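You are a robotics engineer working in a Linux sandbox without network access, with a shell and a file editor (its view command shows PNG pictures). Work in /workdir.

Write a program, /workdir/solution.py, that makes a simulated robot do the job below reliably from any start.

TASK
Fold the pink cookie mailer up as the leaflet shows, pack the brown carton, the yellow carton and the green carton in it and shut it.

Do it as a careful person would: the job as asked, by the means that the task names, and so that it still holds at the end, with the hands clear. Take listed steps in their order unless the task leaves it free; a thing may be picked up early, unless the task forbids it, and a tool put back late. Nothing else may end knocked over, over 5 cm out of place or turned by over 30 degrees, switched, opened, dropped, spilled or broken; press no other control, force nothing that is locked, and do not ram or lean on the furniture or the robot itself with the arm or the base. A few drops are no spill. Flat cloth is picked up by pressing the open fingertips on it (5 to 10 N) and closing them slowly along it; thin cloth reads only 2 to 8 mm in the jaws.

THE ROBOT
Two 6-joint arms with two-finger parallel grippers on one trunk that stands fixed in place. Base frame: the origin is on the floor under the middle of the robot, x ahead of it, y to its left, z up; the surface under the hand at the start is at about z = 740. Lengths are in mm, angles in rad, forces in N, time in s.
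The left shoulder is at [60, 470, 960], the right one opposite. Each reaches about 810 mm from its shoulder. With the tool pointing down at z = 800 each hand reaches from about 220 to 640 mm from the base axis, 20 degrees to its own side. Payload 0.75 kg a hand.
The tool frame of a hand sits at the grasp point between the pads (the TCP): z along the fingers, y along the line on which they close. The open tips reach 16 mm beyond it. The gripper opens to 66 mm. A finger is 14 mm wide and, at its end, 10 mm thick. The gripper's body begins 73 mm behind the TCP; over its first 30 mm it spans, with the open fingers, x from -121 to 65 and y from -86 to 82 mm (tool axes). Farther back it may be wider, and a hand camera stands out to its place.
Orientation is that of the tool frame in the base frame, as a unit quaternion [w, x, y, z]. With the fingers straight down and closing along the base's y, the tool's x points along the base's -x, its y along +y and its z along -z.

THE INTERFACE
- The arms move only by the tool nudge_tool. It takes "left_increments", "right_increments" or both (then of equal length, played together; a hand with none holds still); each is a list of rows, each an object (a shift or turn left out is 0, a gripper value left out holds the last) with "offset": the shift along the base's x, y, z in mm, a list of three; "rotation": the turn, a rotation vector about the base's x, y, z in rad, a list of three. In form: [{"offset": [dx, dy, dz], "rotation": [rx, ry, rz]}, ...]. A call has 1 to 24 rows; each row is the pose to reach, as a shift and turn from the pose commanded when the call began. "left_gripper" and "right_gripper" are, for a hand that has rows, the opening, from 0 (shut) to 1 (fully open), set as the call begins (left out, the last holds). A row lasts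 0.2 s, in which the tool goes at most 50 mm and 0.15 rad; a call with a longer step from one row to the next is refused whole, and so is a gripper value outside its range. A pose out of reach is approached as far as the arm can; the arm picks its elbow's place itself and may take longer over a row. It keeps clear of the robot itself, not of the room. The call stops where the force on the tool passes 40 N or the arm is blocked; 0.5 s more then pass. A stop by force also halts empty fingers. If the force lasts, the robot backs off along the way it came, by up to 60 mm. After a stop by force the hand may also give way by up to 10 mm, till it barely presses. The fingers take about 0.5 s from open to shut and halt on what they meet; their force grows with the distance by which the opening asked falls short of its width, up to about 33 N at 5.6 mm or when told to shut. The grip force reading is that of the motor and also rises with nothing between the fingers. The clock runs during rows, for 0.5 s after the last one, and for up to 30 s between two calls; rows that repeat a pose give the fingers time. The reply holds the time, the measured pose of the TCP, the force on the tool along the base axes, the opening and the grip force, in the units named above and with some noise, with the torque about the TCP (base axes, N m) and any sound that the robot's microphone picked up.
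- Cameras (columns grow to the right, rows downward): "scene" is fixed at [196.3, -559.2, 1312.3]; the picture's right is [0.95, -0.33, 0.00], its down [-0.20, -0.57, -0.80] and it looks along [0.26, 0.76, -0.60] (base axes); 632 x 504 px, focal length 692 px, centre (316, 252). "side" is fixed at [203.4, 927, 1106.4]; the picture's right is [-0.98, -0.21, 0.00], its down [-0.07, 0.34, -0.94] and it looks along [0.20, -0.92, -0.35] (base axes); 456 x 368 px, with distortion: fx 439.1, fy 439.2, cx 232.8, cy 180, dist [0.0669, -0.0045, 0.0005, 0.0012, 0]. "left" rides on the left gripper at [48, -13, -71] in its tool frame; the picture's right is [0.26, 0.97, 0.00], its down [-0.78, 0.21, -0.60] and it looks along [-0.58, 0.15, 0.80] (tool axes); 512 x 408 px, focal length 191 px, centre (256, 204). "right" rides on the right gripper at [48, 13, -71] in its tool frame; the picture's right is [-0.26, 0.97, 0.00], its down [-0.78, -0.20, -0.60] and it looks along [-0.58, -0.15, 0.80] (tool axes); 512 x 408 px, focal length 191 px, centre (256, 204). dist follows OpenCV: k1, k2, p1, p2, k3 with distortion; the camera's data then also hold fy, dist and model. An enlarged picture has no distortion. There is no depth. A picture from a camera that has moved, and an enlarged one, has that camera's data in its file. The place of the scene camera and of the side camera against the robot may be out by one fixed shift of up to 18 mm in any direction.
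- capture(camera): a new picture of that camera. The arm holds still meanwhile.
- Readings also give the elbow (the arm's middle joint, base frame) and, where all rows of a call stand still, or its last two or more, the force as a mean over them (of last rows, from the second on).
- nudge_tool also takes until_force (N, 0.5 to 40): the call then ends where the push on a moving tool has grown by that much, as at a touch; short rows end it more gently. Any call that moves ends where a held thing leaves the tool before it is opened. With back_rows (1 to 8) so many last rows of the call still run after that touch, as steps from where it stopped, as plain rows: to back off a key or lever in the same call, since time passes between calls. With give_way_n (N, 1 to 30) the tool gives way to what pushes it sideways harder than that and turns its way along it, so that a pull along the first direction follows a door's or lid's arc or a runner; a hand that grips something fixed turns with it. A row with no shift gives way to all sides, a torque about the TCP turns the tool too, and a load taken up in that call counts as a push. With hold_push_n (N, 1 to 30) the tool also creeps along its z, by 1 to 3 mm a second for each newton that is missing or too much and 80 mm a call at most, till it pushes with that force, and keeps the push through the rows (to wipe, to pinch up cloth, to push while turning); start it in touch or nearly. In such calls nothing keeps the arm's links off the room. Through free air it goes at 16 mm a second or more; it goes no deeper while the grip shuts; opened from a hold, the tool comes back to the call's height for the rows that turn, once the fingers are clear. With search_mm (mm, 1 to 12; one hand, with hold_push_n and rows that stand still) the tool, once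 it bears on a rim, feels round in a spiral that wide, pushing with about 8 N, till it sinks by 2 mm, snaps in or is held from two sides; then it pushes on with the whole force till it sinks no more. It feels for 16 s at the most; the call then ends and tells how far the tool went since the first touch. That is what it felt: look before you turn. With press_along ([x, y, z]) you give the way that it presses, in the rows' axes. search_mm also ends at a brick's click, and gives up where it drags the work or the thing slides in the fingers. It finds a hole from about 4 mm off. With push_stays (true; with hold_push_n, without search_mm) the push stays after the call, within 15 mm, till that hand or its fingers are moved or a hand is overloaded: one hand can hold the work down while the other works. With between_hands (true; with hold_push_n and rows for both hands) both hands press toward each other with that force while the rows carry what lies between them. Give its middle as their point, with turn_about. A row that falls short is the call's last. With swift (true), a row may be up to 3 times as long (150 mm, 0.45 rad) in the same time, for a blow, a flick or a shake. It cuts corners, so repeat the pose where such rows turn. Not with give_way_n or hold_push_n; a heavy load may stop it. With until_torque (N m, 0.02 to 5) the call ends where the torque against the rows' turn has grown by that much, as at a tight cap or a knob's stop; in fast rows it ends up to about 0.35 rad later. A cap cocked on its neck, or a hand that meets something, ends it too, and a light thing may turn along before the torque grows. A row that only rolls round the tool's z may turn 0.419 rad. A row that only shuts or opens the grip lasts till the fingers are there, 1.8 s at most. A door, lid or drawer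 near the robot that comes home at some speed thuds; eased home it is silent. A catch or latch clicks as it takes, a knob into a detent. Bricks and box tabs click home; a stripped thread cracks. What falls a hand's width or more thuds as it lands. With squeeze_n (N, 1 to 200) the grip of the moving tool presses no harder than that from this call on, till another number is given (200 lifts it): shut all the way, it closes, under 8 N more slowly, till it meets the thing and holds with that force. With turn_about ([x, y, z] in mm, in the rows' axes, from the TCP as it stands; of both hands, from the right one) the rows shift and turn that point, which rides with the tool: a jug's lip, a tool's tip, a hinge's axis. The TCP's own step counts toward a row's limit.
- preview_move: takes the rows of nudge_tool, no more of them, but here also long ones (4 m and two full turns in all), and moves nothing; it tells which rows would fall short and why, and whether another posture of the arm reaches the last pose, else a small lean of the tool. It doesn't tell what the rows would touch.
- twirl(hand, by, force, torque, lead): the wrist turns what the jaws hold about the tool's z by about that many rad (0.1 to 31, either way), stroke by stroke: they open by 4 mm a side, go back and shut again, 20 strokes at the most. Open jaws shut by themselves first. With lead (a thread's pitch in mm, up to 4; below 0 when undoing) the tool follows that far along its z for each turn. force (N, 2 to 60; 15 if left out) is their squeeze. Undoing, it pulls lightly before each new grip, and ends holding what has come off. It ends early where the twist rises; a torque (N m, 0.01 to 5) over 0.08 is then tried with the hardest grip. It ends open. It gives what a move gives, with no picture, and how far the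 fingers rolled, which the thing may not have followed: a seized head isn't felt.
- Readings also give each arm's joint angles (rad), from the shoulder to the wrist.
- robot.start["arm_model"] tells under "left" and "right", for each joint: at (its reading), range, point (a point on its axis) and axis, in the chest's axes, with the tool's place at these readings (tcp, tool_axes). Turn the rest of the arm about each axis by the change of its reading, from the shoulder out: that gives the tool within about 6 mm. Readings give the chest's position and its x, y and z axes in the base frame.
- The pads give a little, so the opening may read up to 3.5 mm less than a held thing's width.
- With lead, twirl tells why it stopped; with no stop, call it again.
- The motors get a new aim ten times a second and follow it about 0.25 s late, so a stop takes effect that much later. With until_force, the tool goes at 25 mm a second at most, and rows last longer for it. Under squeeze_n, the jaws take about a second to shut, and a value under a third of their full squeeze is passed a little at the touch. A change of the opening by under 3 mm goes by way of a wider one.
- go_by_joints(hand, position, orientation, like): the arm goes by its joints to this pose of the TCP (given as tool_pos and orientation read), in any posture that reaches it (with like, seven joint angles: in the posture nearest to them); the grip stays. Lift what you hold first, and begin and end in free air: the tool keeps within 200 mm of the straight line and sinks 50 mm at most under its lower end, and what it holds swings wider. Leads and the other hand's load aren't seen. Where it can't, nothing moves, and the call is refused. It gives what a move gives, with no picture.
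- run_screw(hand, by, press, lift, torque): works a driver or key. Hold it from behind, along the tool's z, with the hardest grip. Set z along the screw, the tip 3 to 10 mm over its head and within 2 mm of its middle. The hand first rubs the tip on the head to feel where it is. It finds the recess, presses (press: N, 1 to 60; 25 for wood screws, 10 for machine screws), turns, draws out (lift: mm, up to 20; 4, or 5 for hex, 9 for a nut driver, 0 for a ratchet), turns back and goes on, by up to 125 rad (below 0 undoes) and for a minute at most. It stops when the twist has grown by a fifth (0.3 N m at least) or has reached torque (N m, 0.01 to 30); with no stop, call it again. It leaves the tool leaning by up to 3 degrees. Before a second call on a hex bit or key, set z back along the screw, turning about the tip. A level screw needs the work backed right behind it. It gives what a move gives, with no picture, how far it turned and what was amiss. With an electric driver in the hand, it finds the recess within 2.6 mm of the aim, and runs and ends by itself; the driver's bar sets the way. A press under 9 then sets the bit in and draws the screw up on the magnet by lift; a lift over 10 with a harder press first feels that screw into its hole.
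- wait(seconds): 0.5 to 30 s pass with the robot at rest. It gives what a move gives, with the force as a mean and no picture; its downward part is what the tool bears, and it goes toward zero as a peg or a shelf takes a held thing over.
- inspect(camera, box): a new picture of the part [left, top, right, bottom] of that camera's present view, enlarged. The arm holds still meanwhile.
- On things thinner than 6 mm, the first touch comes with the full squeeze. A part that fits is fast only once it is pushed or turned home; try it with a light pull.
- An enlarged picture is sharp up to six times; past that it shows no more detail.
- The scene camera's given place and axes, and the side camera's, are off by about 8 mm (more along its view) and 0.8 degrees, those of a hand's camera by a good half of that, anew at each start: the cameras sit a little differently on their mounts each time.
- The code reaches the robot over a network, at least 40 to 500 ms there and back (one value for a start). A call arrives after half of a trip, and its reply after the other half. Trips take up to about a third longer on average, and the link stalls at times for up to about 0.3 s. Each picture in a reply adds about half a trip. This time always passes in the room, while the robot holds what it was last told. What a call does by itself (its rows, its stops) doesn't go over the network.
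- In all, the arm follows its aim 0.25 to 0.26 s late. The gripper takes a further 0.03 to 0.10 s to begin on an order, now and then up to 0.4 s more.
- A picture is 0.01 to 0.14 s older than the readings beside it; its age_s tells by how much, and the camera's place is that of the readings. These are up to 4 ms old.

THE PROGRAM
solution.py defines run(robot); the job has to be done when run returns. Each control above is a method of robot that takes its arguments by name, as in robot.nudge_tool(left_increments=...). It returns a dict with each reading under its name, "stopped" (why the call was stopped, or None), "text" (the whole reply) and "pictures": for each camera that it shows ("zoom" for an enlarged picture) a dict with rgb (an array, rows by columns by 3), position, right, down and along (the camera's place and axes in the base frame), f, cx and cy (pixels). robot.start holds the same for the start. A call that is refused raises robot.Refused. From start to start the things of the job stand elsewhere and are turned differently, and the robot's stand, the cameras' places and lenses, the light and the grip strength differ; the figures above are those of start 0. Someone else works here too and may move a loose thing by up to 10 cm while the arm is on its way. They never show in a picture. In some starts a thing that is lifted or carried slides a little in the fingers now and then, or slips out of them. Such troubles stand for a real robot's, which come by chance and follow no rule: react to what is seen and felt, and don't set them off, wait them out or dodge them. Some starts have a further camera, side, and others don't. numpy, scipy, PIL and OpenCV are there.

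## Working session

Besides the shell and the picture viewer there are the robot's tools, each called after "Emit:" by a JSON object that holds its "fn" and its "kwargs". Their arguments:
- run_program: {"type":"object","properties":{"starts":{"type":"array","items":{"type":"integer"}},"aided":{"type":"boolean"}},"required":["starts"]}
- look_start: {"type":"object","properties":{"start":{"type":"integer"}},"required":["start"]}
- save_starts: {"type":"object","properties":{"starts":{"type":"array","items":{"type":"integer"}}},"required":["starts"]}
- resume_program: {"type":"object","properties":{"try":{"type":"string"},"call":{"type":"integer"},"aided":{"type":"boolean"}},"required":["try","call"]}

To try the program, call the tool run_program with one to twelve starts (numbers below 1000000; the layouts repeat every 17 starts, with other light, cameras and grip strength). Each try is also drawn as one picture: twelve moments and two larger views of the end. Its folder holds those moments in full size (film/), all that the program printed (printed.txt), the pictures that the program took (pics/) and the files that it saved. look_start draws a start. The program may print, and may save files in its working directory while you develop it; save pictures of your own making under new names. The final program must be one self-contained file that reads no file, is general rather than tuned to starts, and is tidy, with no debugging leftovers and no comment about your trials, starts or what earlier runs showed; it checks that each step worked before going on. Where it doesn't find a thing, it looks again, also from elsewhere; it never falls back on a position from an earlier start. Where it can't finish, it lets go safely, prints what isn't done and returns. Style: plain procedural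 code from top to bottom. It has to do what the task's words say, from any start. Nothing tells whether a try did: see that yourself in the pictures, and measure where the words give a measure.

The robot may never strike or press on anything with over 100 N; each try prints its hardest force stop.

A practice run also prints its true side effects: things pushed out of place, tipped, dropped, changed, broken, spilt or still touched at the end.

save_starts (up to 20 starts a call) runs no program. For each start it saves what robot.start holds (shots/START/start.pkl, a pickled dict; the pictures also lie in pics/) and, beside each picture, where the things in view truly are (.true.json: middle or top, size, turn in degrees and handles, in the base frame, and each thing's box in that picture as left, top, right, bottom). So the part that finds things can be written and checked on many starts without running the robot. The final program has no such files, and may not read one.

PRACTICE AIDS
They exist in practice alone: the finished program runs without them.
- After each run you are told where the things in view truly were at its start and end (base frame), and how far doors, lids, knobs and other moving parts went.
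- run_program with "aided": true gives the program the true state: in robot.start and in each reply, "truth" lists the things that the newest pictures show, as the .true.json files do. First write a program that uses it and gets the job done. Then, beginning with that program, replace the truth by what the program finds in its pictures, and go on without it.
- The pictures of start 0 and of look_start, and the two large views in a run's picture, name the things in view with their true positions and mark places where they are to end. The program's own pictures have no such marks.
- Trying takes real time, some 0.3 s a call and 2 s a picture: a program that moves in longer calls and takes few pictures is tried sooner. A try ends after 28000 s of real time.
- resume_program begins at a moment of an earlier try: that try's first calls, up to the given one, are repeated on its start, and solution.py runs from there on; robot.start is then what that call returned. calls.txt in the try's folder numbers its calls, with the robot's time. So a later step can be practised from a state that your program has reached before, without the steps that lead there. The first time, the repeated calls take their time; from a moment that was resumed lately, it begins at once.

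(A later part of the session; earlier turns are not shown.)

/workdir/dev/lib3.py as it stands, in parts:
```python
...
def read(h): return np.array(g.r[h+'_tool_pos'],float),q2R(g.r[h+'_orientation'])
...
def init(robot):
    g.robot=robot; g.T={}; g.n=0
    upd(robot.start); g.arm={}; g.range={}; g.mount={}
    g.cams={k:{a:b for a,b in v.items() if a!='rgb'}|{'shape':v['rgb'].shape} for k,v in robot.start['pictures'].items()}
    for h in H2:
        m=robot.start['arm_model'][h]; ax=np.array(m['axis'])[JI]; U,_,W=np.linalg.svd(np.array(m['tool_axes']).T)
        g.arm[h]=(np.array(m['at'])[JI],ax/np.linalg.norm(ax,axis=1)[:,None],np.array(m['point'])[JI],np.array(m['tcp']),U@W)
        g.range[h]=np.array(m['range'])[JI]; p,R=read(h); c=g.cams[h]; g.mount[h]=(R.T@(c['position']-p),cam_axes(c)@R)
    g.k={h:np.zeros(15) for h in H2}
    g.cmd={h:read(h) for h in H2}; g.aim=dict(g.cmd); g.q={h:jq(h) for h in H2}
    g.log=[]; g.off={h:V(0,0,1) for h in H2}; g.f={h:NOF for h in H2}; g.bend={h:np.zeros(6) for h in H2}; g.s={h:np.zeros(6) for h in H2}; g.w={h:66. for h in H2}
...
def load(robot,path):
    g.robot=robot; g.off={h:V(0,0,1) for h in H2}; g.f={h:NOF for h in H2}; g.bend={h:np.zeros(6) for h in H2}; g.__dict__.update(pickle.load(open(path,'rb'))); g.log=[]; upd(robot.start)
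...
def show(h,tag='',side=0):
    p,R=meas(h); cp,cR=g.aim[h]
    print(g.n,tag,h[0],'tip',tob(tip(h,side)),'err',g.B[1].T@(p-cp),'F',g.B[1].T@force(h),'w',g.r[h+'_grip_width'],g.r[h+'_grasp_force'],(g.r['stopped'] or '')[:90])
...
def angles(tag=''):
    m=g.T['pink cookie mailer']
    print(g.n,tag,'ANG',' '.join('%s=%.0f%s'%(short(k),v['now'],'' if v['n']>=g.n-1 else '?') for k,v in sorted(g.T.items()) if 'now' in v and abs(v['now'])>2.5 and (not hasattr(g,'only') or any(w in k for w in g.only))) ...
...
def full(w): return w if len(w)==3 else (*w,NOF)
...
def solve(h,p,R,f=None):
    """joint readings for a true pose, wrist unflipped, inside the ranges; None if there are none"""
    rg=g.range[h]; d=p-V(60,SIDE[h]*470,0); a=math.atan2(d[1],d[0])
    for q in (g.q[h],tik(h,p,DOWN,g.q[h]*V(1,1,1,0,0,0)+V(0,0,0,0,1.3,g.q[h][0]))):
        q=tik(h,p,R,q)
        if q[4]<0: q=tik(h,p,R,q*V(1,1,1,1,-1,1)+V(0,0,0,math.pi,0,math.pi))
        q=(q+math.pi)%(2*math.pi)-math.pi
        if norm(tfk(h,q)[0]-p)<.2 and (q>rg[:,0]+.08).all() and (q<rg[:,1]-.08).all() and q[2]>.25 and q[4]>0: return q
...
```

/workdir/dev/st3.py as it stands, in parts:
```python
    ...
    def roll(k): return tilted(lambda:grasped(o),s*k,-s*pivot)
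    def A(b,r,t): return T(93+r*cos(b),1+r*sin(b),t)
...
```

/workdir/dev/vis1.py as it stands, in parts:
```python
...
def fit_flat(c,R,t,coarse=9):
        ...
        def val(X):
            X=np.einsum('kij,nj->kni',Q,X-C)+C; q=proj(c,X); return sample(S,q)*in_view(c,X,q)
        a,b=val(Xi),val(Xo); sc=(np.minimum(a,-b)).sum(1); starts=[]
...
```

View /workdir/v/c.png

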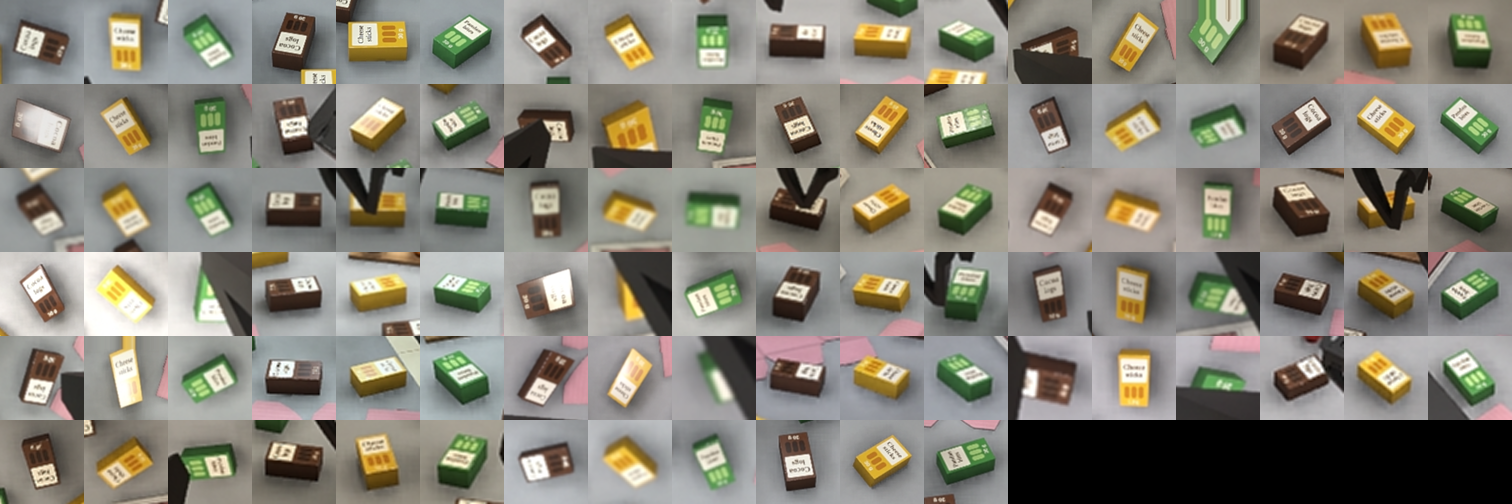

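```bash
mkdir -p /workdir/f; cd /workdir/f; cat > p1_arms.py <<'EOF'
"""Folds the pink cookie mailer, packs the three cartons in it and shuts it.

The program looks at the mailer, takes the next step that it still needs, and looks again.

Lengths are in mm, forces in N, angles in degrees and joint angles in rad. The mailer's frame
stands on the table under the middle of its floor: u toward the lid, v to the left, z up.
A waypoint is (place of the TCP, tool axes, force to exert), all in the base frame.
"""
import math
from types import SimpleNamespace

import cv2
import numpy as np
from scipy.optimize import least_squares
from scipy.spatial.transform import Rotation

HANDS = ("left", "right")
SIDE = {"left": 1, "right": -1}
OTHER = {"left": "right", "right": "left"}
TABLE = 740.0
OPEN = 66.0
UP = np.array([0.0, 0.0, 1.0])
ZERO = np.zeros(3)
TIP = np.array([0.0, 0.0, 14.0])
FINGERS_DOWN = np.diag([-1.0, 1.0, -1.0])

job = SimpleNamespace()
arms = {hand: SimpleNamespace() for hand in HANDS}


class Trouble(Exception):
    """A step can't go on as planned."""


def need(ok, why):
    if not ok:
        raise Trouble(why)


# ---------------------------------------------------------------- geometry

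def vec(*values):
    return np.array(values, float)


def norm(v):
    return float(np.linalg.norm(v))


def sin(angle):
    return math.sin(math.radians(angle))


def cos(angle):
    return math.cos(math.radians(angle))


def wrap(angle, period=360):
    return (angle + period / 2) % period - period / 2


def rotation(v):
    x, y, z = v
    angle = math.sqrt(x * x + y * y + z * z) + 1e-12
    k = np.array([[0, -z, y], [z, 0, -x], [-y, x, 0]]) / angle
    return np.eye(3) + math.sin(angle) * k + (1 - math.cos(angle)) * k @ k


def rotvec(axes):
    return Rotation.from_matrix(axes).as_rotvec()


def rx(angle):
    return rotation([math.radians(angle), 0, 0])


def ry(angle):
    return rotation([0, math.radians(angle), 0])


def rz(angle):
    return rotation([0, 0, math.radians(angle)])


def tool_axes(hand, back, out, roll):
    """Fingers down, rolled, then the wrist leant out to its own side and back from the robot."""
    return ry(back) @ rx(-SIDE[hand] * out) @ rz(SIDE[hand] * roll) @ FINGERS_DOWN


def tip_corner(axes, toward):
    """The corner of the shut fingertips that leads in a direction, in tool axes."""
    x, y, _ = toward @ axes
    return vec(7 * np.sign(x) * (abs(x) > 0.03), 9.7 * np.sign(y) * (abs(y) > 0.03), 14)


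# ---------------------------------------------------------------- the arms

JOINTS = [0, 1, 3, 4, 5, 6]
FRICTION = vec(3.2, 8.3, 7.3, 3.5, 4.3, 3) * 1e-3    # rad by which a joint trails its command
SAG = vec(0, 3.1, 2.6, 14, 9, 0) * 1e-3              # rad per N m of the arm's own weight
GIVE = vec(8, 3.5, 3.5, 8, 6.5, 15) * 1e-6           # rad per N mm of outer load
MASSES = vec(0.8, 0.35, 0.4, 0.12, 0.55)


def chain(hand, q):
    """The TCP, the tool axes, and each joint's axis and point, at these joint angles."""
    at, axes, points, tcp, tool = arms[hand].model
    turn, shift = np.eye(3), job.chest
    joint_axes, joint_points = [], []
    for angle, axis, point in zip(q - at, axes, points):
        joint_axes.append(turn @ axis)
        joint_points.append(turn @ point + shift)
        step = rotation(axis * angle)
        shift = shift + turn @ (point - step @ point)
        turn = turn @ step
    return turn @ tcp + shift, turn @ tool, np.array(joint_axes), np.array(joint_points)


def jacobian(hand, q):
    place, axes, joint_axes, points = chain(hand, q)
    return place, axes, np.vstack([np.cross(joint_axes, place - points).T, joint_axes.T])


def slack(hand, q):
    """How far a command has to lead the joints: against weight, and either way against friction."""
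    place, axes, joint_axes, points = chain(hand, q)
    centres = np.vstack([(points[1:4] + points[2:5]) / 2, points[5], place + axes @ vec(-12, 0, -115)])
    torque = np.zeros(6)
    for j in range(1, 6):
        lever = centres[j - 1:] - points[j]
        moment = joint_axes[j, 0] * lever[:, 1] - joint_axes[j, 1] * lever[:, 0]
        torque[j] = moment @ MASSES[j - 1:] * 9.81e-3
    return SAG * torque, FRICTION + vec(0, 1.6e-3 * abs(torque[1]), 0, 0, 0, 0)


def true_pose(hand, q, fix=None):
    """Where the tool truly is. fix: offsets of the joints, the camera's mount and the shoulder."""
    fix = arms[hand].fix if fix is None else fix
    place, axes = chain(hand, q + fix[:6])[:2]
    return place + fix[12:], axes


def joints_for(hand, place, axes, q):
    """The joint readings, near q, at which the tool truly has this pose."""
    fix = arms[hand].fix
    q = q + fix[:6]
    for _ in range(40):
        now, now_axes, jac = jacobian(hand, q)
        error = np.r_[place - fix[12:] - now, 200 * rotvec(axes @ now_axes.T)]
        if norm(error) < 0.02:
            break
        jac[3:] *= 200
        step = np.linalg.solve(jac.T @ jac + 10 * np.eye(6), jac.T @ error)
        q = q + step * min(1, 0.4 / np.abs(step).max())
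    return q - fix[:6]


def posture(hand, place, axes):
    """Joint readings for a pose, elbow bent and wrist not flipped; None if it is out of reach."""
    arm = arms[hand]
    upright = arm.q * vec(1, 1, 1, 0, 0, 0) + vec(0, 0, 0, 0, 1.3, arm.q[0])
    for seed in (arm.q, None):
        seed = joints_for(hand, place, FINGERS_DOWN, upright) if seed is None else seed
        q = joints_for(hand, place, axes, seed)
        if q[4] < 0:
            flipped = q * vec(1, 1, 1, 1, -1, 1) + vec(0, 0, 0, math.pi, 0, math.pi)
            q = joints_for(hand, place, axes, flipped)
        q = wrap(q, 2 * math.pi)
        inside = (q > arm.limits[:, 0] + 0.05).all() and (q < arm.limits[:, 1] - 0.03).all()
        if inside and q[2] > 0.25 and q[4] > 0 and norm(true_pose(hand, q)[0] - place) < 0.2:
            return q
    return None


def read_joints(hand):
    return np.array(job.reading[hand + "_joint angles"])[JOINTS]


def read_pose(hand):
    w, x, y, z = job.reading[hand + "_orientation"]
    return np.array(job.reading[hand + "_tool_pos"], float), Rotation.from_quat([x, y, z, w]).as_matrix()


def measured(hand):
    return true_pose(hand, read_joints(hand))


def width(hand):
    return job.reading[hand + "_grip_width"]


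def call(control, **arguments):
    try:
        reply = getattr(job.robot, control)(**arguments)
    except job.robot.Refused as refusal:
        raise Trouble(f"{control} was refused: {refusal}")
    if "left_tool_pos" in reply:
        job.reading = reply
    return reply


def take_up_from_here():
    """After a stop the robot's command is the pose that it stands in."""
    for hand, arm in arms.items():
        arm.sent, arm.q = read_pose(hand), read_joints(hand)
        arm.aim = (*measured(hand), ZERO)
        arm.lead, arm.bend = np.zeros(6), np.zeros(6)


def set_up(robot):
    job.robot, job.reading = robot, robot.start
    job.chest = np.array(robot.start["chest position"], float)
    job.cameras = dict(robot.start["pictures"])
    for hand, arm in arms.items():
        model = robot.start["arm_model"][hand]
        axes = np.array(model["axis"])[JOINTS]
        left, _, right = np.linalg.svd(np.array(model["tool_axes"]).T)
        arm.model = (np.array(model["at"])[JOINTS], axes / np.linalg.norm(axes, axis=1)[:, None],
                     np.array(model["point"])[JOINTS], np.array(model["tcp"]), left @ right)
        arm.limits = np.array(model["range"])[JOINTS]
        place, tool = read_pose(hand)
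        camera = job.cameras[hand]
        arm.mount = (tool.T @ (camera["position"] - place), camera_axes(camera) @ tool)
        arm.fix, arm.offset, arm.opening = np.zeros(15), UP.copy(), OPEN
    take_up_from_here()


# ---------------------------------------------------------------- moving

def line(start, end, step=30, count=None, turn=0.12):
    """Waypoints from one to another, the first left out."""
    (p0, a0, f0), (p1, a1, f1) = start, end
    spin = rotvec(a1 @ a0.T)
    length = norm(p1 - p0) + 0.7 * norm(f1 - f0)
    count = count or max(1, math.ceil(length / step), math.ceil(norm(spin) / turn))
    return [(p0 + (p1 - p0) * k, rotation(spin * k) @ a0, f0 + (f1 - f0) * k)
            for k in np.arange(1, count + 1) / count]


def through(hand, waypoints, step):
    path, last = [], arms[hand].aim
    for waypoint in waypoints if isinstance(waypoints, list) else [waypoints]:
        path += line(last, waypoint, step)
        last = waypoint
    return path


def commands(hand, path):
    """Poses to command so that the soft arm follows a path, and whether it ends with a slow move."""
    arm, poses = arms[hand], []
    bent, travel = arm.q + arm.bend, np.zeros(6)
    for place, axes, force in path:
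        arm.q = joints_for(hand, place + arm.offset, axes, arm.q)
        arm.bend = GIVE * (jacobian(hand, arm.q)[2].T @ np.r_[force, np.cross(axes @ TIP, force)])
        step = arm.q + arm.bend - bent
        bent = bent + step
        arm.lead = np.clip(arm.lead + step / 0.0015, -1, 1)
        sag, friction = slack(hand, arm.q)
        poses.append((*chain(hand, bent + sag + friction * arm.lead)[:2], ZERO))
        travel = np.where(travel * step >= 0, travel + step, step)
    arm.aim = path[-1]
    return poses, np.abs(step).max() < 0.02 and (np.abs(travel[:3]) > 0.002).any()


def send(rows, grips, options):
    """Plays rows of commanded poses in calls of the length allowed; returns the last reply."""
    for first in range(0, max(map(len, rows.values())), 24):
        arguments = dict(options)
        for hand, poses in rows.items():
            poses = poses[first:first + 24]
            place, axes = arms[hand].sent[:2]
            arguments[hand + "_increments"] = [
                {"offset": (p - place).tolist(), "rotation": rotvec(a @ axes.T).tolist()} for p, a, _ in poses]
            if hand in grips:
                arguments[hand + "_gripper"] = grips[hand] / OPEN
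        reply = call("nudge_tool", **arguments)
        for hand, poses in rows.items():
            arms[hand].sent = poses[first:first + 24][-1][:2]
        if reply["stopped"]:
            break
    return reply


def play(paths, grips=None, free=False, again=True, **options):
    """Moves the hands along their paths together. free: they touch nothing, so what is missed is learnt."""
    grips = grips or {}
    count = max(map(len, paths.values()))
    paths = {hand: path + [path[-1]] * (count - len(path)) for hand, path in paths.items()}
    plans = {hand: commands(hand, path) for hand, path in paths.items()}
    rows = {hand: [(*arms[hand].sent, ZERO)] for hand in paths}
    for i in range(count):
        parts = max(len(line(rows[hand][-1], plans[hand][0][i], 48, turn=0.145)) for hand in paths)
        for hand in paths:
            rows[hand] += line(rows[hand][-1], plans[hand][0][i], count=parts)
    for hand, opening in grips.items():
        arms[hand].opening = opening
    reply = send({hand: poses[1:] for hand, poses in rows.items()}, grips, options)
    if reply["stopped"]:
        rest = {hand: paths.get(hand, [arms[hand].aim]) for hand in HANDS}
        take_up_from_here()
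        need(again and "left the tool" in reply["stopped"] and not job.carrying, reply["stopped"])
        misses = [sum(norm(paths[hand][i][0] - measured(hand)[0]) for hand in paths) for i in range(count)]
        done = int(np.argmin(misses))
        rest = {hand: path[min(done, len(path) - 1):] + path[-1:] for hand, path in rest.items()}
        return play(rest, grips, False, False, **options)
    for hand, (_, slow) in plans.items():
        arm = arms[hand]
        if free and slow and not arm.aim[2].any():
            miss = np.clip(arm.aim[0] - measured(hand)[0], -4, 4)
            arm.offset = np.clip(arm.offset + 0.5 * miss, -12, 12)
    return reply


def move(hand, waypoints, step=30, grip=None, **options):
    return play({hand: through(hand, waypoints, step)}, {} if grip is None else {hand: grip}, **options)


def move_both(waypoints, step, **options):
    return play({hand: through(hand, waypoints[hand], step) for hand in HANDS}, **options)


def set_grip(hand, opening, **options):
    return play({hand: [arms[hand].aim]}, {hand: opening}, **options)


def swing(goals, grips=None):
    """Takes hands through free air to their goals, all joints turning evenly."""
    paths = {}
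    for hand, goal in goals.items():
        start, end = arms[hand].q, posture(hand, *goal[:2])
        need(end is not None, f"the {hand} hand can't reach {np.round(goal[0])}")
        probe = [(*true_pose(hand, start + (end - start) * k), ZERO) for k in np.linspace(0, 1, 7)]
        pace = max(max(norm(b[0] - a[0]) / 44, norm(rotvec(b[1] @ a[1].T)) / 0.13)
                   for a, b in zip(probe, probe[1:]))
        count = max(1, math.ceil(6 * pace), math.ceil(np.abs(end - start).max() / 0.16))
        paths[hand] = [(*true_pose(hand, start + (end - start) * k), ZERO)
                       for k in np.arange(1, count + 1) / count]
    play(paths, grips, free=True)


def settle(hand):
    """Corrects the command till the tool stands within a millimetre of its aim."""
    arm = arms[hand]
    for _ in range(3):
        miss = arm.aim[0] - measured(hand)[0]
        if norm(miss) < 1:
            break
        arm.offset = np.clip(arm.offset + 0.7 * miss, -14, 14)
        play({hand: [arm.aim]})


def shifted(waypoint, u=0, v=0, z=0, back=0):
    """A waypoint without force, shifted along the mailer's axes and back along the fingers."""
    place, axes, _ = waypoint
    return place + job.axes @ vec(u, v, z) - back * axes[:, 2], axes, ZERO


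def pressing(waypoint, force):
    return waypoint[0], waypoint[1], -force * UP


EOF
cat > p2_model.py <<'EOF'
# ---------------------------------------------------------------- the mailer and the cartons

CARD = 2.7
CARTON = vec(72, 40, 28)
COLOURS = ("brown", "yellow", "green")


def build_panels():
    """name -> (parent, point on the crease, the crease's axis, outline), in the flat blank."""
    def mirrored(points):
        return points + [(u, -v) for u, v in points[::-1]]

    panels = {
        "floor": (None, None, None, mirrored([(-51.4, 93.2), (51.4, 93.2)])),
        "front": ("floor", (-51.4, 0), (0, 1),
                  mirrored([(-51.4, 90), (-108.8, 90), (-108.8, 10.5), (-101, 7.5), (-98, 0)])),
        "back": ("floor", (51.4, 0), (0, -1), mirrored([(51.4, 90), (109.4, 90)])),
        "lid": ("back", (109.4, 0), (0, -1), mirrored([(109.4, 82.6), (201.3, 82.6), (201.4, 84), (208.8, 84)])),
        "tuck": ("lid", (208.8, 0), (0, -1), mirrored(
            [(208.8, 78.4), (237, 78.4), (244.8, 77.2), (253.8, 71.2), (257.7, 65.2), (259.6, 56.8)])),
    }
    ear = [(54.3, 90), (54.3, 133.3), (58.2, 137.2), (90.9, 137.2), (105.3, 111.7), (106.8, 90)]
    wing = [(111.6, 82.6), (113.7, 93.7), (119.7, 104.2), (130.2, 114.7), (141.6, 123.7), (153.3, 131.2),
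            (183.9, 131.2), (201.3, 84), (201.3, 82.6)]
    outer = [(-51.4, 93.2), (-52.5, 99.7), (-52.5, 151.6), (52.5, 151.6), (52.5, 99.7), (51.4, 93.2)]
    top = [(-48.3, 151.6), (-48, 158.3), (48, 158.3), (48.3, 151.6)]
    inner = [(-48, 158.3), (-45, 213.3), (-9, 213.3), (-7.5, 216.3), (7.5, 216.3), (9, 213.3), (45, 213.3),
             (48, 158.3)]
    for side, s in SIDE.items():
        for name, parent, crease, outline in (
                ("front ear", "front", 90, [(-u, v) for u, v in ear]), ("back ear", "back", 90, ear),
                ("wing", "lid", 82.2, wing), ("outer", "floor", 93.2, outer),
                ("top", side + " outer", 151.4, top), ("inner", side + " top", 158.3, inner)):
            panels[f"{side} {name}"] = (parent, (0, s * crease), (s, 0), [(u, s * v) for u, v in outline])
    return panels


PANELS = build_panels()


def panel_frames(angles):
    """name -> (turn, shift) that takes a panel from the flat blank to its folded place."""
    frames = {"floor": (np.eye(3), ZERO)}
    for name, (parent, point, axis, _) in PANELS.items():
        if parent:
            turn, shift = frames[parent]
            pivot = vec(*point, CARD / 2)
            fold = rotation(vec(*axis, 0) * math.radians(angles[name]))
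            frames[name] = (turn @ fold, shift + turn @ (pivot - fold @ pivot))
    return frames


def cut_edges(step):
    """Points along the blank's cut edges: panel, place, outward normal, and whether they face a slit."""
    outlines = {name: np.array(panel[3], np.float32) for name, panel in PANELS.items()}

    def on_card(point):
        return any(cv2.pointPolygonTest(o, tuple(map(float, point)), False) >= 0 for o in outlines.values())

    found = []
    for name, outline in outlines.items():
        for a, b in zip(outline, np.roll(outline, -1, 0)):
            length = norm(b - a)
            if length < 5:
                continue
            normal = vec(b[1] - a[1], a[0] - b[0]) / length
            if cv2.pointPolygonTest(outline, tuple(map(float, (a + b) / 2 + 0.3 * normal)), False) > 0:
                normal = -normal
            count = max(1, int(length / step))
            for point in a + np.outer((np.arange(count) + 0.5) / count, b - a):
                if not on_card(point + normal):
                    found.append((name, vec(*point, CARD), vec(*normal, 0), on_card(point + 5 * normal)))
    return found


RIM = np.array([point for _, point, _, slit in cut_edges(5) if not slit])
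RIM_NORMALS = np.array([normal for _, _, normal, slit in cut_edges(5) if not slit])


def set_frame(x, y, yaw):
    job.origin, job.yaw, job.axes = vec(x, y, TABLE), yaw, rz(yaw)


def frame():
    return vec(*job.origin[:2], job.yaw)


def to_base(points):
    return np.asarray(points, float) @ job.axes.T + job.origin


def to_mailer(points):
    return (points - job.origin) @ job.axes


def spot(target, axes, point=TIP, force=ZERO):
    """The waypoint that puts a point of the tool on a target; the rest is in the mailer's frame."""
    axes = job.axes @ axes
    return to_base(target) - axes @ point, axes, job.axes @ force


def where(hand, point=TIP):
    """Where a point of the tool is, in the mailer's frame."""
    place, axes = measured(hand)
    return to_mailer(place + axes @ point)


# ---------------------------------------------------------------- the hand's bulk

def hand_blocks(hand, opening):
    """The hand as blocks (low corner, high corner) in tool axes; the fingers come first."""
    blocks = []
    for z0, z1, x0, x1, thick in ((0, 14, -9, 8, 9.7), (-15, 0, -15, 11, 13), (-32, -15, -22, 15, 19),
                                  (-57, -32, -30, 27, 27), (-73, -57, -22, 20, 27)):
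        blocks.append(((x0, opening / 2, z0), (x1, opening / 2 + thick, z1)))
        blocks.append(((x0, -opening / 2 - thick, z0), (x1, -opening / 2, z1)))
    y = -13 * SIDE[hand]
    return np.array(blocks + [
        ((-24, -82, -97), (20, 82, -73)), ((-42, -82, -101), (32, 82, -95)), ((20, y - 13, -93), (65, y + 13, -68)),
        ((-121, -23, -138), (-68, 23, -93)), ((-70, -20, -136), (-40, 20, -112)),
        ((-44, -24, -132), (16, 24, -86)), ((-32, -32, -235), (32, 32, -130))], float)


def block_edges(low, high, step=9):
    """Points along the edges of a block."""
    ticks = [np.linspace(a, b, max(2, math.ceil((b - a) / step) + 1)) for a, b in zip(low, high)]
    points = np.stack(np.meshgrid(*ticks), -1).reshape(-1, 3)
    return points[((points == low) | (points == high)).sum(1) >= 2]


def gap_to_blocks(points, blocks):
    """Distance from each point to each block; below 0 inside."""
    over = np.maximum(blocks[:, 0] - points[:, None], points[:, None] - blocks[:, 1])
    return np.linalg.norm(np.maximum(over, 0), axis=2) + np.minimum(over.max(2), 0)


STAND = np.array([[(-200, -560, 775), (187, 560, 848)]], float)


EOF
cat > p3_calib.py <<'EOF'
# ---------------------------------------------------------------- pictures

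def camera_axes(camera):
    return np.array([camera["right"], camera["down"], camera["along"]])


def placed(camera, position, axes):
    return dict(camera, position=position, right=axes[0], down=axes[1], along=axes[2])


def hand_camera(hand, q, camera, fix):
    """A hand's camera at its true place for these joint readings."""
    place, axes = true_pose(hand, q, fix)
    position, mount = arms[hand].mount
    return placed(camera, place + axes @ (position + fix[6:9]), mount @ rotation(fix[9:12]).T @ axes.T)


def project(camera, points):
    local = (points - camera["position"]) @ camera_axes(camera).T
    depth = np.maximum(local[..., 2:], 1e-3)
    return local[..., :2] / depth * camera["f"] + (camera["cx"], camera["cy"])


def in_view(camera, pixels, margin=3):
    rows, columns = camera["rgb"].shape[:2]
    return (pixels > margin).all(-1) & (pixels < (columns - margin, rows - margin)).all(-1)


def sample(image, pixels):
    """The image's values at pixel places, interpolated."""
    grid = np.clip(pixels.reshape(-1, pixels.shape[-2], 2) - 0.5, -1, 5000).astype(np.float32)
    values = cv2.remap(image, grid, None, cv2.INTER_LINEAR, borderMode=cv2.BORDER_REPLICATE)
    return values.reshape(pixels.shape[:-1] + image.shape[2:])


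def camera_now(name):
    if name in HANDS:
        return hand_camera(name, read_joints(name), job.cameras[name], arms[name].fix)
    return job.cameras[name]


def picture(name, points=None):
    """A new picture, enlarged around the points if any are given; None if they aren't in view."""
    camera = camera_now(name)
    if points is None:
        reply = call("capture", camera=name)
    else:
        size = np.array(camera["rgb"].shape[1::-1])
        pixels = project(camera, points)
        low, high = np.clip(pixels.min(0), 0, size), np.clip(pixels.max(0), 0, size)
        if (high - low).min() < 12:
            return None
        half = size * np.clip(((high - low) / size).max(), 1 / 6, 1) / 2
        middle = np.clip((low + high) / 2, half, size - half)
        reply = call("inspect", camera=name, box=[int(x) for x in (*(middle - half), *(middle + half))])
    shot = next(iter(reply["pictures"].values()))
    camera = camera_now(name)
    return dict(placed(shot, camera["position"], camera_axes(camera)), name=name)


def pinkness(rgb):
    smooth = cv2.GaussianBlur(rgb.astype(np.float32), (0, 0), 0.7)
    return (smooth[..., 0] + smooth[..., 2] - 2 * smooth[..., 1]) / (smooth.sum(2) + 150)


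def robot_mask(view):
    """1 where the dark robot hides the room, else 0."""
    pink, grey = pinkness(view["rgb"]), view["rgb"].astype(np.float32).mean(2)
    level = 0.45 * np.median(grey[pink > 0.06]) if (pink > 0.06).any() else 60
    dark = cv2.morphologyEx((grey < level).astype(np.uint8), cv2.MORPH_OPEN, np.ones((9, 9)))
    return cv2.dilate(dark, np.ones((5, 5))).astype(np.float32)


def edge_normals(view, points, along, outward):
    """Where edge points lie in a picture, and the edges' outward normals there."""
    pixels = project(view, points)
    tangent = project(view, points + 0.5 * along) - pixels
    normals = np.stack([tangent[:, 1], -tangent[:, 0]], 1)
    normals *= np.sign((normals * (project(view, points + 0.5 * outward) - pixels)).sum(1))[:, None]
    return pixels, normals / (np.linalg.norm(normals, axis=1)[:, None] + 1e-9)


def strongest_fall(image, pixels, normals, span):
    """The steepest fall of an image along each normal: its place, its height and the value before it."""
    steps = np.arange(-span - 1.5, span + 1.51, 0.25)
    values = sample(image, pixels[:, None] + normals[:, None] * steps[:, None])
    fall = values[:, :-12] - values[:, 12:]
    rows, best = np.arange(len(fall)), fall.argmax(1)
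    near = np.abs(np.arange(fall.shape[1]) - best[:, None]) < 8
    weight = np.clip(fall - 0.7 * fall[rows, best][:, None], 0, None) * near
    offset = (weight * steps[6:-6]).sum(1) / (weight.sum(1) + 1e-9)
    return pixels + normals * offset[:, None], fall[rows, best], values[rows, best]


# ---------------------------------------------------------------- finding the flat blank

def table_grid(step):
    xs, ys = np.arange(-60, 860, step), np.arange(-560, 700, step)
    return np.stack([*np.meshgrid(xs, ys), np.full((len(ys), len(xs)), TABLE)], -1)


def search_blank(views):
    """The pose at which the blank's shape best covers the pink on the table, and the share that fits."""
    step, half = 5, 58
    grid = table_grid(step)
    evidence = np.zeros(grid.shape[:2], np.float32)
    for view in views:
        signs = np.where(robot_mask(view) > 0, 0, np.where(pinkness(view["rgb"]) > 0.035, 1, -1))
        pixels = project(view, grid)
        evidence += sample(signs.astype(np.float32), pixels) * in_view(view, pixels)
    evidence = cv2.copyMakeBorder(np.clip(evidence, -1, 1), *[half] * 4, cv2.BORDER_CONSTANT)
    best = (-1, None)
    for yaw in range(-180, 180, 4):
        shape = np.zeros((2 * half + 1,) * 2, np.uint8)
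        for panel in PANELS.values():
            outline = np.array(panel[3]) @ rz(yaw)[:2, :2].T / step + half
            cv2.fillPoly(shape, [np.round(outline).astype(np.int32)], 1)
        template = 2.0 * shape - cv2.dilate(shape, np.ones((9, 9)))
        scores = cv2.matchTemplate(evidence, template.astype(np.float32), cv2.TM_CCORR)
        _, score, _, (column, row) = cv2.minMaxLoc(scores)
        best = max(best, (score / np.abs(template).sum(), (*grid[row, column, :2], yaw)))
    return best[1], best[0]


def rim_hits(view, axes, origin, span):
    """The blank's rim in a picture: points of the rim, their normals and the pixels where they show."""
    if "pink" not in view:
        view.update(pink=pinkness(view["rgb"]), hidden=robot_mask(view))
    pixels, normals = edge_normals(view, RIM @ axes.T + origin, np.cross(RIM_NORMALS, UP) @ axes.T,
                                   RIM_NORMALS @ axes.T)
    hits, fall, before = strongest_fall(view["pink"], pixels, normals, span)
    ok = in_view(view, pixels) & (fall > 0.025) & (before > 0.04) & (sample(view["hidden"], hits) < 0.5)
    return RIM[ok], normals[ok], hits[ok]


def fit_blank(view, doubt):
    """The flat blank's pose as a camera sees it that may be turned by doubt degrees; None if unseen."""
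    signs = np.where(robot_mask(view) > 0, 0, np.where(pinkness(view["rgb"]) > 0.035, 1, -1))
    signs = cv2.GaussianBlur(signs.astype(np.float32), (0, 0), 2)
    ticks, eye = np.linspace(-doubt, doubt, 13), view["position"]
    tilts = np.radians([(a, b, c) for a in ticks for b in ticks for c in ticks[::2]]) @ camera_axes(view)
    turns = Rotation.from_rotvec(tilts).as_matrix()

    def seen(margin):
        points = to_base(RIM + margin * RIM_NORMALS)[::2]
        pixels = project(view, np.einsum("kij,nj->kni", turns, points - eye) + eye)
        return sample(signs, pixels) * in_view(view, pixels)

    best, most = None, 30
    for k in np.argsort(-np.minimum(seen(-6), -seen(8)).sum(1))[:3]:
        axes, origin = turns[k] @ job.axes, turns[k] @ (job.origin - eye) + eye
        for span in (16, 10, 7, 5, 3, 2, 1.5):
            points, normals, hits = rim_hits(view, axes, origin, span)
            if len(points) < 20:
                break
            points = points @ axes.T + origin
            middle = points.mean(0)

            def misses(x):
                moved = (points - middle) @ rotation(x[3:] / 200).T + middle + x[:3]
                return np.r_[((project(view, moved) - hits) * normals).sum(1), 0.02 * x]

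            fit = least_squares(misses, np.zeros(6), loss="cauchy", f_scale=max(0.4, span / 5))
            turn = rotation(fit.x[3:] / 200)
            axes, origin = turn @ axes, turn @ (origin - middle) + middle + fit.x[:3]
        else:
            good = (np.abs(fit.fun[:-6]) < 0.7).sum()
            if good > most:
                best, most = (axes, origin), good
    return best


# ---------------------------------------------------------------- calibration

CALIBRATION_POSES = [(0, 0, 0), (40, 10, 40), (15, -30, 85), (-20, 10, 60), (10, -40, 0), (45, -15, -40),
                     (15, 15, -85), (-15, -25, -50)]
FIX_SPREAD = vec(0.015, 0.015, 0.015, 0.05, 0.05, 0.08, 5, 5, 5, 0.01, 0.01, 0.01, 1, 1, 1.5)


def finger_hits(hand, view):
    """The edges of the open fingertips in the hand's own picture, as rim_hits gives them."""
    points, along, outward = [], [], []
    for s in (1, -1):
        half = width(hand) / 2
        a, b, c = vec(4.9, s * (half + 1.2), 15), vec(4.9, s * half, 15), vec(-4.9, s * half, 15)
        for start, end in ((a + vec(2.24, s * 4.97, -11), a), (b, c), (c, c + vec(-6.37, s * 1.68, -16))):
            for k in np.linspace(0.08, 0.92, 10):
                points.append(start + (end - start) * k)
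                along.append((end - start) / norm(end - start))
                outward.append(points[-1] - vec(0, s * (half + 3.5), 6))
    points, along, outward = map(np.array, (points, along, outward))
    place, axes = measured(hand)
    dark = -cv2.GaussianBlur(view["rgb"].astype(np.float32).mean(2), (0, 0), 0.7)
    scale = view["f"] / 190

    def edges(shift):
        return edge_normals(view, points @ axes.T + place + shift, along @ axes.T, outward @ axes.T)

    def contrast(shift):
        pixels, normals = edges(shift)
        step = 2.2 * scale * normals
        return np.minimum(sample(dark, pixels - step) - sample(dark, pixels + step), 40).mean()

    ticks = np.arange(-10, 10.1, 1.25)
    shift = max((vec(a, b, c) @ camera_axes(view) for a in ticks for b in ticks for c in (-6, 0, 6)), key=contrast)
    for span in (3, 1.5, 1, 1):
        pixels, normals = edges(shift)
        hits, fall, _ = strongest_fall(dark, pixels, normals, span * scale)
        ok = (fall > 12) & in_view(view, pixels)
        if ok.sum() < 8:
            break
        shift = least_squares(lambda x: ((edges(x)[0] - hits) * normals).sum(1)[ok] / scale, shift,
                              loss="cauchy", f_scale=0.3).x
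    return points[ok], normals[ok] / scale, hits[ok]


def calibration_pose(hand, out, back, roll, chance):
    """A pose near that leaning from which the hand sees the blank and is well clear of everything."""
    s = SIDE[hand]
    bulk = hand_blocks(hand, OPEN).reshape(-1, 3)
    for tries in range(2000):
        jitter = chance.normal(size=3) * tries / 30
        axes = rx(-s * (out + jitter[0])) @ ry(back + jitter[1]) @ rz(s * roll + jitter[2]) @ FINGERS_DOWN
        place = job.origin + chance.uniform((-80, -80, 100), (100, 220, 140)) * vec(1, s, 1)
        x, _, z = (bulk @ axes.T + place).T
        if z.min() < TABLE + 60 or x.max() > 560 or ((x < 230) & (z < TABLE + 150)).any():
            continue
        eye, ray = place + axes @ arms[hand].mount[0], axes @ vec(-0.3, 0.08 * s, 0.95)
        u, v, _ = to_mailer(eye + ray * (TABLE - eye[2]) / ray[2])
        if -50 < u < 150 and abs(v) < 130:
            q = posture(hand, place, axes)
            if q is not None and q[4] > 0.3:
                return place, axes, ZERO
    return None


def fit_fixes(sights):
    """Fits both arms' offsets and the blank's pose to all sights; returns the share of each that fits."""
    start = np.r_[arms["left"].fix, arms["right"].fix, frame(), 0]

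    def misses(x):
        found = []
        for hand, q, view, of_fingers, (points, normals, hits) in sights:
            fix = x[:15] if hand == "left" else x[15:30]
            place, axes = true_pose(hand, q, fix) if of_fingers else (vec(*x[30:32], TABLE + x[33]), rz(x[32]))
            pixels = project(hand_camera(hand, q, view, fix), points @ axes.T + place)
            found.append(((pixels - hits) * normals).sum(1) * (1 if of_fingers else 0.5))
        return found

    spread, centre = np.r_[FIX_SPREAD, FIX_SPREAD, 50, 50, 20, 2], np.r_[np.zeros(30), start[30:]]
    x = least_squares(lambda x: np.concatenate([0.7 * (x - centre) / spread, *misses(x)]), start, loss="soft_l1",
                      f_scale=0.5, x_scale=np.r_[FIX_SPREAD, FIX_SPREAD, 10, 10, 1, 2], max_nfev=30).x
    arms["left"].fix, arms["right"].fix = x[:15] - np.r_[np.zeros(14), x[33]], x[15:30] - np.r_[np.zeros(14), x[33]]
    set_frame(*x[30:33])
    for hand, arm in arms.items():
        arm.aim = (*true_pose(hand, arm.q), ZERO)
    return [np.mean(np.abs(miss) < 1.2) for miss in misses(x) if len(miss)]


def parked(hand):
    return vec(320, SIDE[hand] * 340, TABLE + 260), tool_axes(hand, 0, 0, -45), ZERO


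def fixed_cameras():
    return [name for name in job.cameras if name not in HANDS]


def fixed_views_of_blank():
    views = [picture(name, to_base(RIM + 45 * RIM_NORMALS)) for name in fixed_cameras()]
    return [view for view in views if view]


def find_blank():
    """Finds the flat blank roughly, with the fixed cameras or else from above with the hands."""
    swing({hand: parked(hand) for hand in HANDS})
    views = [picture("scene")]
    pose, share = search_blank(views)
    for y in (130, 300, -50):
        if share > 0.55:
            break
        hand = "left" if y > 0 else "right"
        swing({hand: (vec(370, y, TABLE + 300), FINGERS_DOWN, ZERO), OTHER[hand]: parked(OTHER[hand])})
        pose, share = max((pose, share), search_blank([picture("scene")]), search_blank([picture(hand)]),
                          key=lambda found: found[1])
    need(share > 0.3, "the flat mailer isn't to be seen")
    set_frame(*pose)


def calibrate():
    """Learns where fingers and cameras truly are, from how they see the flat blank."""
    find_blank()
    chance, sights = np.random.default_rng(1), []

    def sight(hand):
        view = picture(hand)
        pose = fit_blank(view, 9)
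        if pose:
            sights.append((hand, read_joints(hand), view, False, rim_hits(view, *pose, 1.5)))
        return view

    for hand in HANDS:
        swing({hand: viewpoint(hand), OTHER[hand]: parked(OTHER[hand])})
        sight(hand)
        for i, leaning in enumerate(CALIBRATION_POSES):
            pose = calibration_pose(hand, *leaning, chance)
            if pose:
                swing({hand: pose})
                view = sight(hand)
                if i % 4 == 0:
                    sights.append((hand, read_joints(hand), view, True, finger_hits(hand, view)))
        place, axes = measured(hand)
        view = picture(hand, vec((0, -55, 15), (0, 55, 15), (-25, 0, 0), (25, 0, 0)) @ axes.T + place)
        sights.append((hand, read_joints(hand), view, True, finger_hits(hand, view)))
        move(hand, shifted(arms[hand].aim, z=80), free=True)
    swing({hand: parked(hand) for hand in HANDS})
    for hand in HANDS:
        need(sum(s[0] == hand and not s[3] for s in sights) >= 4, f"the {hand} camera saw too little of the mailer")
    shares = fit_fixes(sights)
    need(np.mean(np.array(shares) > 0.6) > 0.8, "the pictures of the flat mailer don't agree")
    job.trusted = list(HANDS)
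    for view in fixed_views_of_blank():
        pose = fit_blank(view, 3)
        if pose:
            turn = job.axes @ pose[0].T
            position = turn @ (view["position"] - pose[1]) + job.origin
            if norm(position - view["position"]) < 70:
                job.cameras[view["name"]] = placed(job.cameras[view["name"]], position, camera_axes(view) @ turn.T)
                job.trusted.append(view["name"])


EOF
python3 - <<'EOF'
import pickle,numpy as np,types
src=''.join(open('/workdir/f/'+f).read() for f in ('p1_arms.py','p2_model.py','p3_calib.py')); ns={}; exec(src,ns); globals().update(ns)
import json,time
for i in range(17):
    s=pickle.load(open(f'/workdir/shots/{i}/start.pkl','rb')); set_up(types.SimpleNamespace(start=s))
    T={x['name']:x for c in ('scene','left','right') for x in json.load(open(f'/workdir/shots/{i}/pics/000_{c}.true.json'))['things']}; m=T['pink cookie mailer']; t=vec(*m['centre'][:2],m['yaw']+90)
    t0=time.time(); out=[]
    for c in ('scene','left'):
        p,sh=search_blank([s['pictures'][c]]); out.append((np.round(np.array(p)-t).tolist(),round(sh,2)))
    print(i,out,round(time.time()-t0,1))
set_frame(375,20,0)
for az in (45,55,65):
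  for ln in (28,35):
    r=[]
    for h in HANDS:
        s=SIDE[h]; A=rz(s*(90-az))@tool_axes(h,0,ln,-90); d=rz(s*(90-az))@vec(0,-s*sin(ln+13),-cos(ln+13)); eye=to_base(vec(10,0,50))-300*d; p=eye-A@arms[h].mount[0]; q=posture(h,p,A); r.append((p.round(),None if q is None else q.round(2)))
    print(az,ln,r)
EOF
```

```text
0 [([4.0, 18.0, -1.0], np.float64(0.87)), ([4.0, 3.0, -1.0], np.float64(0.55))] 1.0
1 [([-24.0, -4.0, 1.0], np.float64(0.88)), ([6.0, -14.0, 1.0], np.float64(0.7))] 0.9
2 [([12.0, -25.0, 0.0], np.float64(0.94)), ([7.0, -15.0, 0.0], np.float64(0.64))] 0.7
3 [([16.0, 9.0, -1.0], np.float64(0.93)), ([-14.0, 4.0, -1.0], np.float64(0.78))] 0.8
4 [([9.0, -19.0, 1.0], np.float64(0.93)), ([-1.0, -9.0, 1.0], np.float64(0.75))] 0.9
5 [([12.0, 13.0, 0.0], np.float64(0.96)), ([2.0, -2.0, -4.0], np.float64(0.85))] 0.8
6 [([-15.0, -8.0, 1.0], np.float64(0.87)), ([-10.0, 7.0, 1.0], np.float64(0.75))] 0.8
7 [([21.0, -10.0, -3.0], np.float64(0.76)), ([-4.0, -45.0, 5.0], np.float64(0.63))] 0.7
8 [([-7.0, 12.0, -2.0], np.float64(0.93)), ([-2.0, 22.0, -2.0], np.float64(0.84))] 0.7
9 [([19.0, -2.0, -1.0], np.float64(0.84)), ([4.0, -7.0, 3.0], np.float64(0.61))] 0.8
10 [([-5.0, 26.0, 1.0], np.float64(0.82)), ([15.0, 6.0, 1.0], np.float64(0.74))] 0.8
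11 [([-7.0, 13.0, 2.0], np.float64(0.86)), ([13.0, 23.0, -2.0], np.float64(0.81))] 0.7
12 [([11.0, -10.0, -1.0], np.float64(0.94)), ([26.0, 55.0, 7.0], np.float64(0.82))] 0.6
13 [([17.0, 5.0, 2.0], np.float64(0.86)), ([12.0, -10.0, 2.0], np.float64(0.73))] 0.7
14 [([-6.0, -8.0, 1.0], np.float64(0.94)), ([-6.0, -3.0, -7.0], np.float64(0.6))] 0.6
15 [([-16.0, 3.0, -3.0], np.float64(0.91)), ([14.0, 3.0, 5.0], np.float64(0.89))] 0.9
16 [([18.0, 9.0, 0.0], np.float64(0.62)), ([13.0, 4.0, 0.0], np.float64(0.69))] 0.9
45 28 [(array([308., 114., 977.]), array([ 1.01,  0.01,  1.93, -0.16,  0.74,  0.32])), (array([309., -75., 975.]), array([ 1.06,  0.11,  1.8 , -0.19,  0.77,  0.38]))]
45 35 [(array([293., 129., 961.]), array([ 1.04, -0.08,  2.14, -0.3 ,  0.51,  0.48])), (array([293., -90., 959.]), array([ 1.1 ,  0.03,  2.01, -0.35,  0.54,  0.56]))]
55 28 [(array([326., 126., 977.]), array([ 0.9 ,  0.  ,  1.93,  0.04,  0.72, -0.08])), (array([326., -86., 975.]), array([ 0.97,  0.1 ,  1.81, -0.  ,  0.74,  0.01]))]
55 35 [(array([313., 144., 961.]), array([ 0.89, -0.09,  2.14,  0.08,  0.48, -0.13])), (array([ 314., -104.,  959.]), array([ 0.97,  0.01,  2.03, -0.01,  0.49,  0.01]))]
65 28 [(array([345., 135., 977.]), array([ 0.8 ,  0.03,  1.89,  0.23,  0.76, -0.47])), (array([346., -95., 975.]), array([ 0.87,  0.13,  1.78,  0.18,  0.77, -0.37]))]
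65 35 [(array([336., 154., 961.]), array([ 0.75, -0.05,  2.1 ,  0.42,  0.56, -0.68])), (array([ 336., -115.,  959.]), array([ 0.83,  0.04,  2.  ,  0.34,  0.54, -0.54]))]
```

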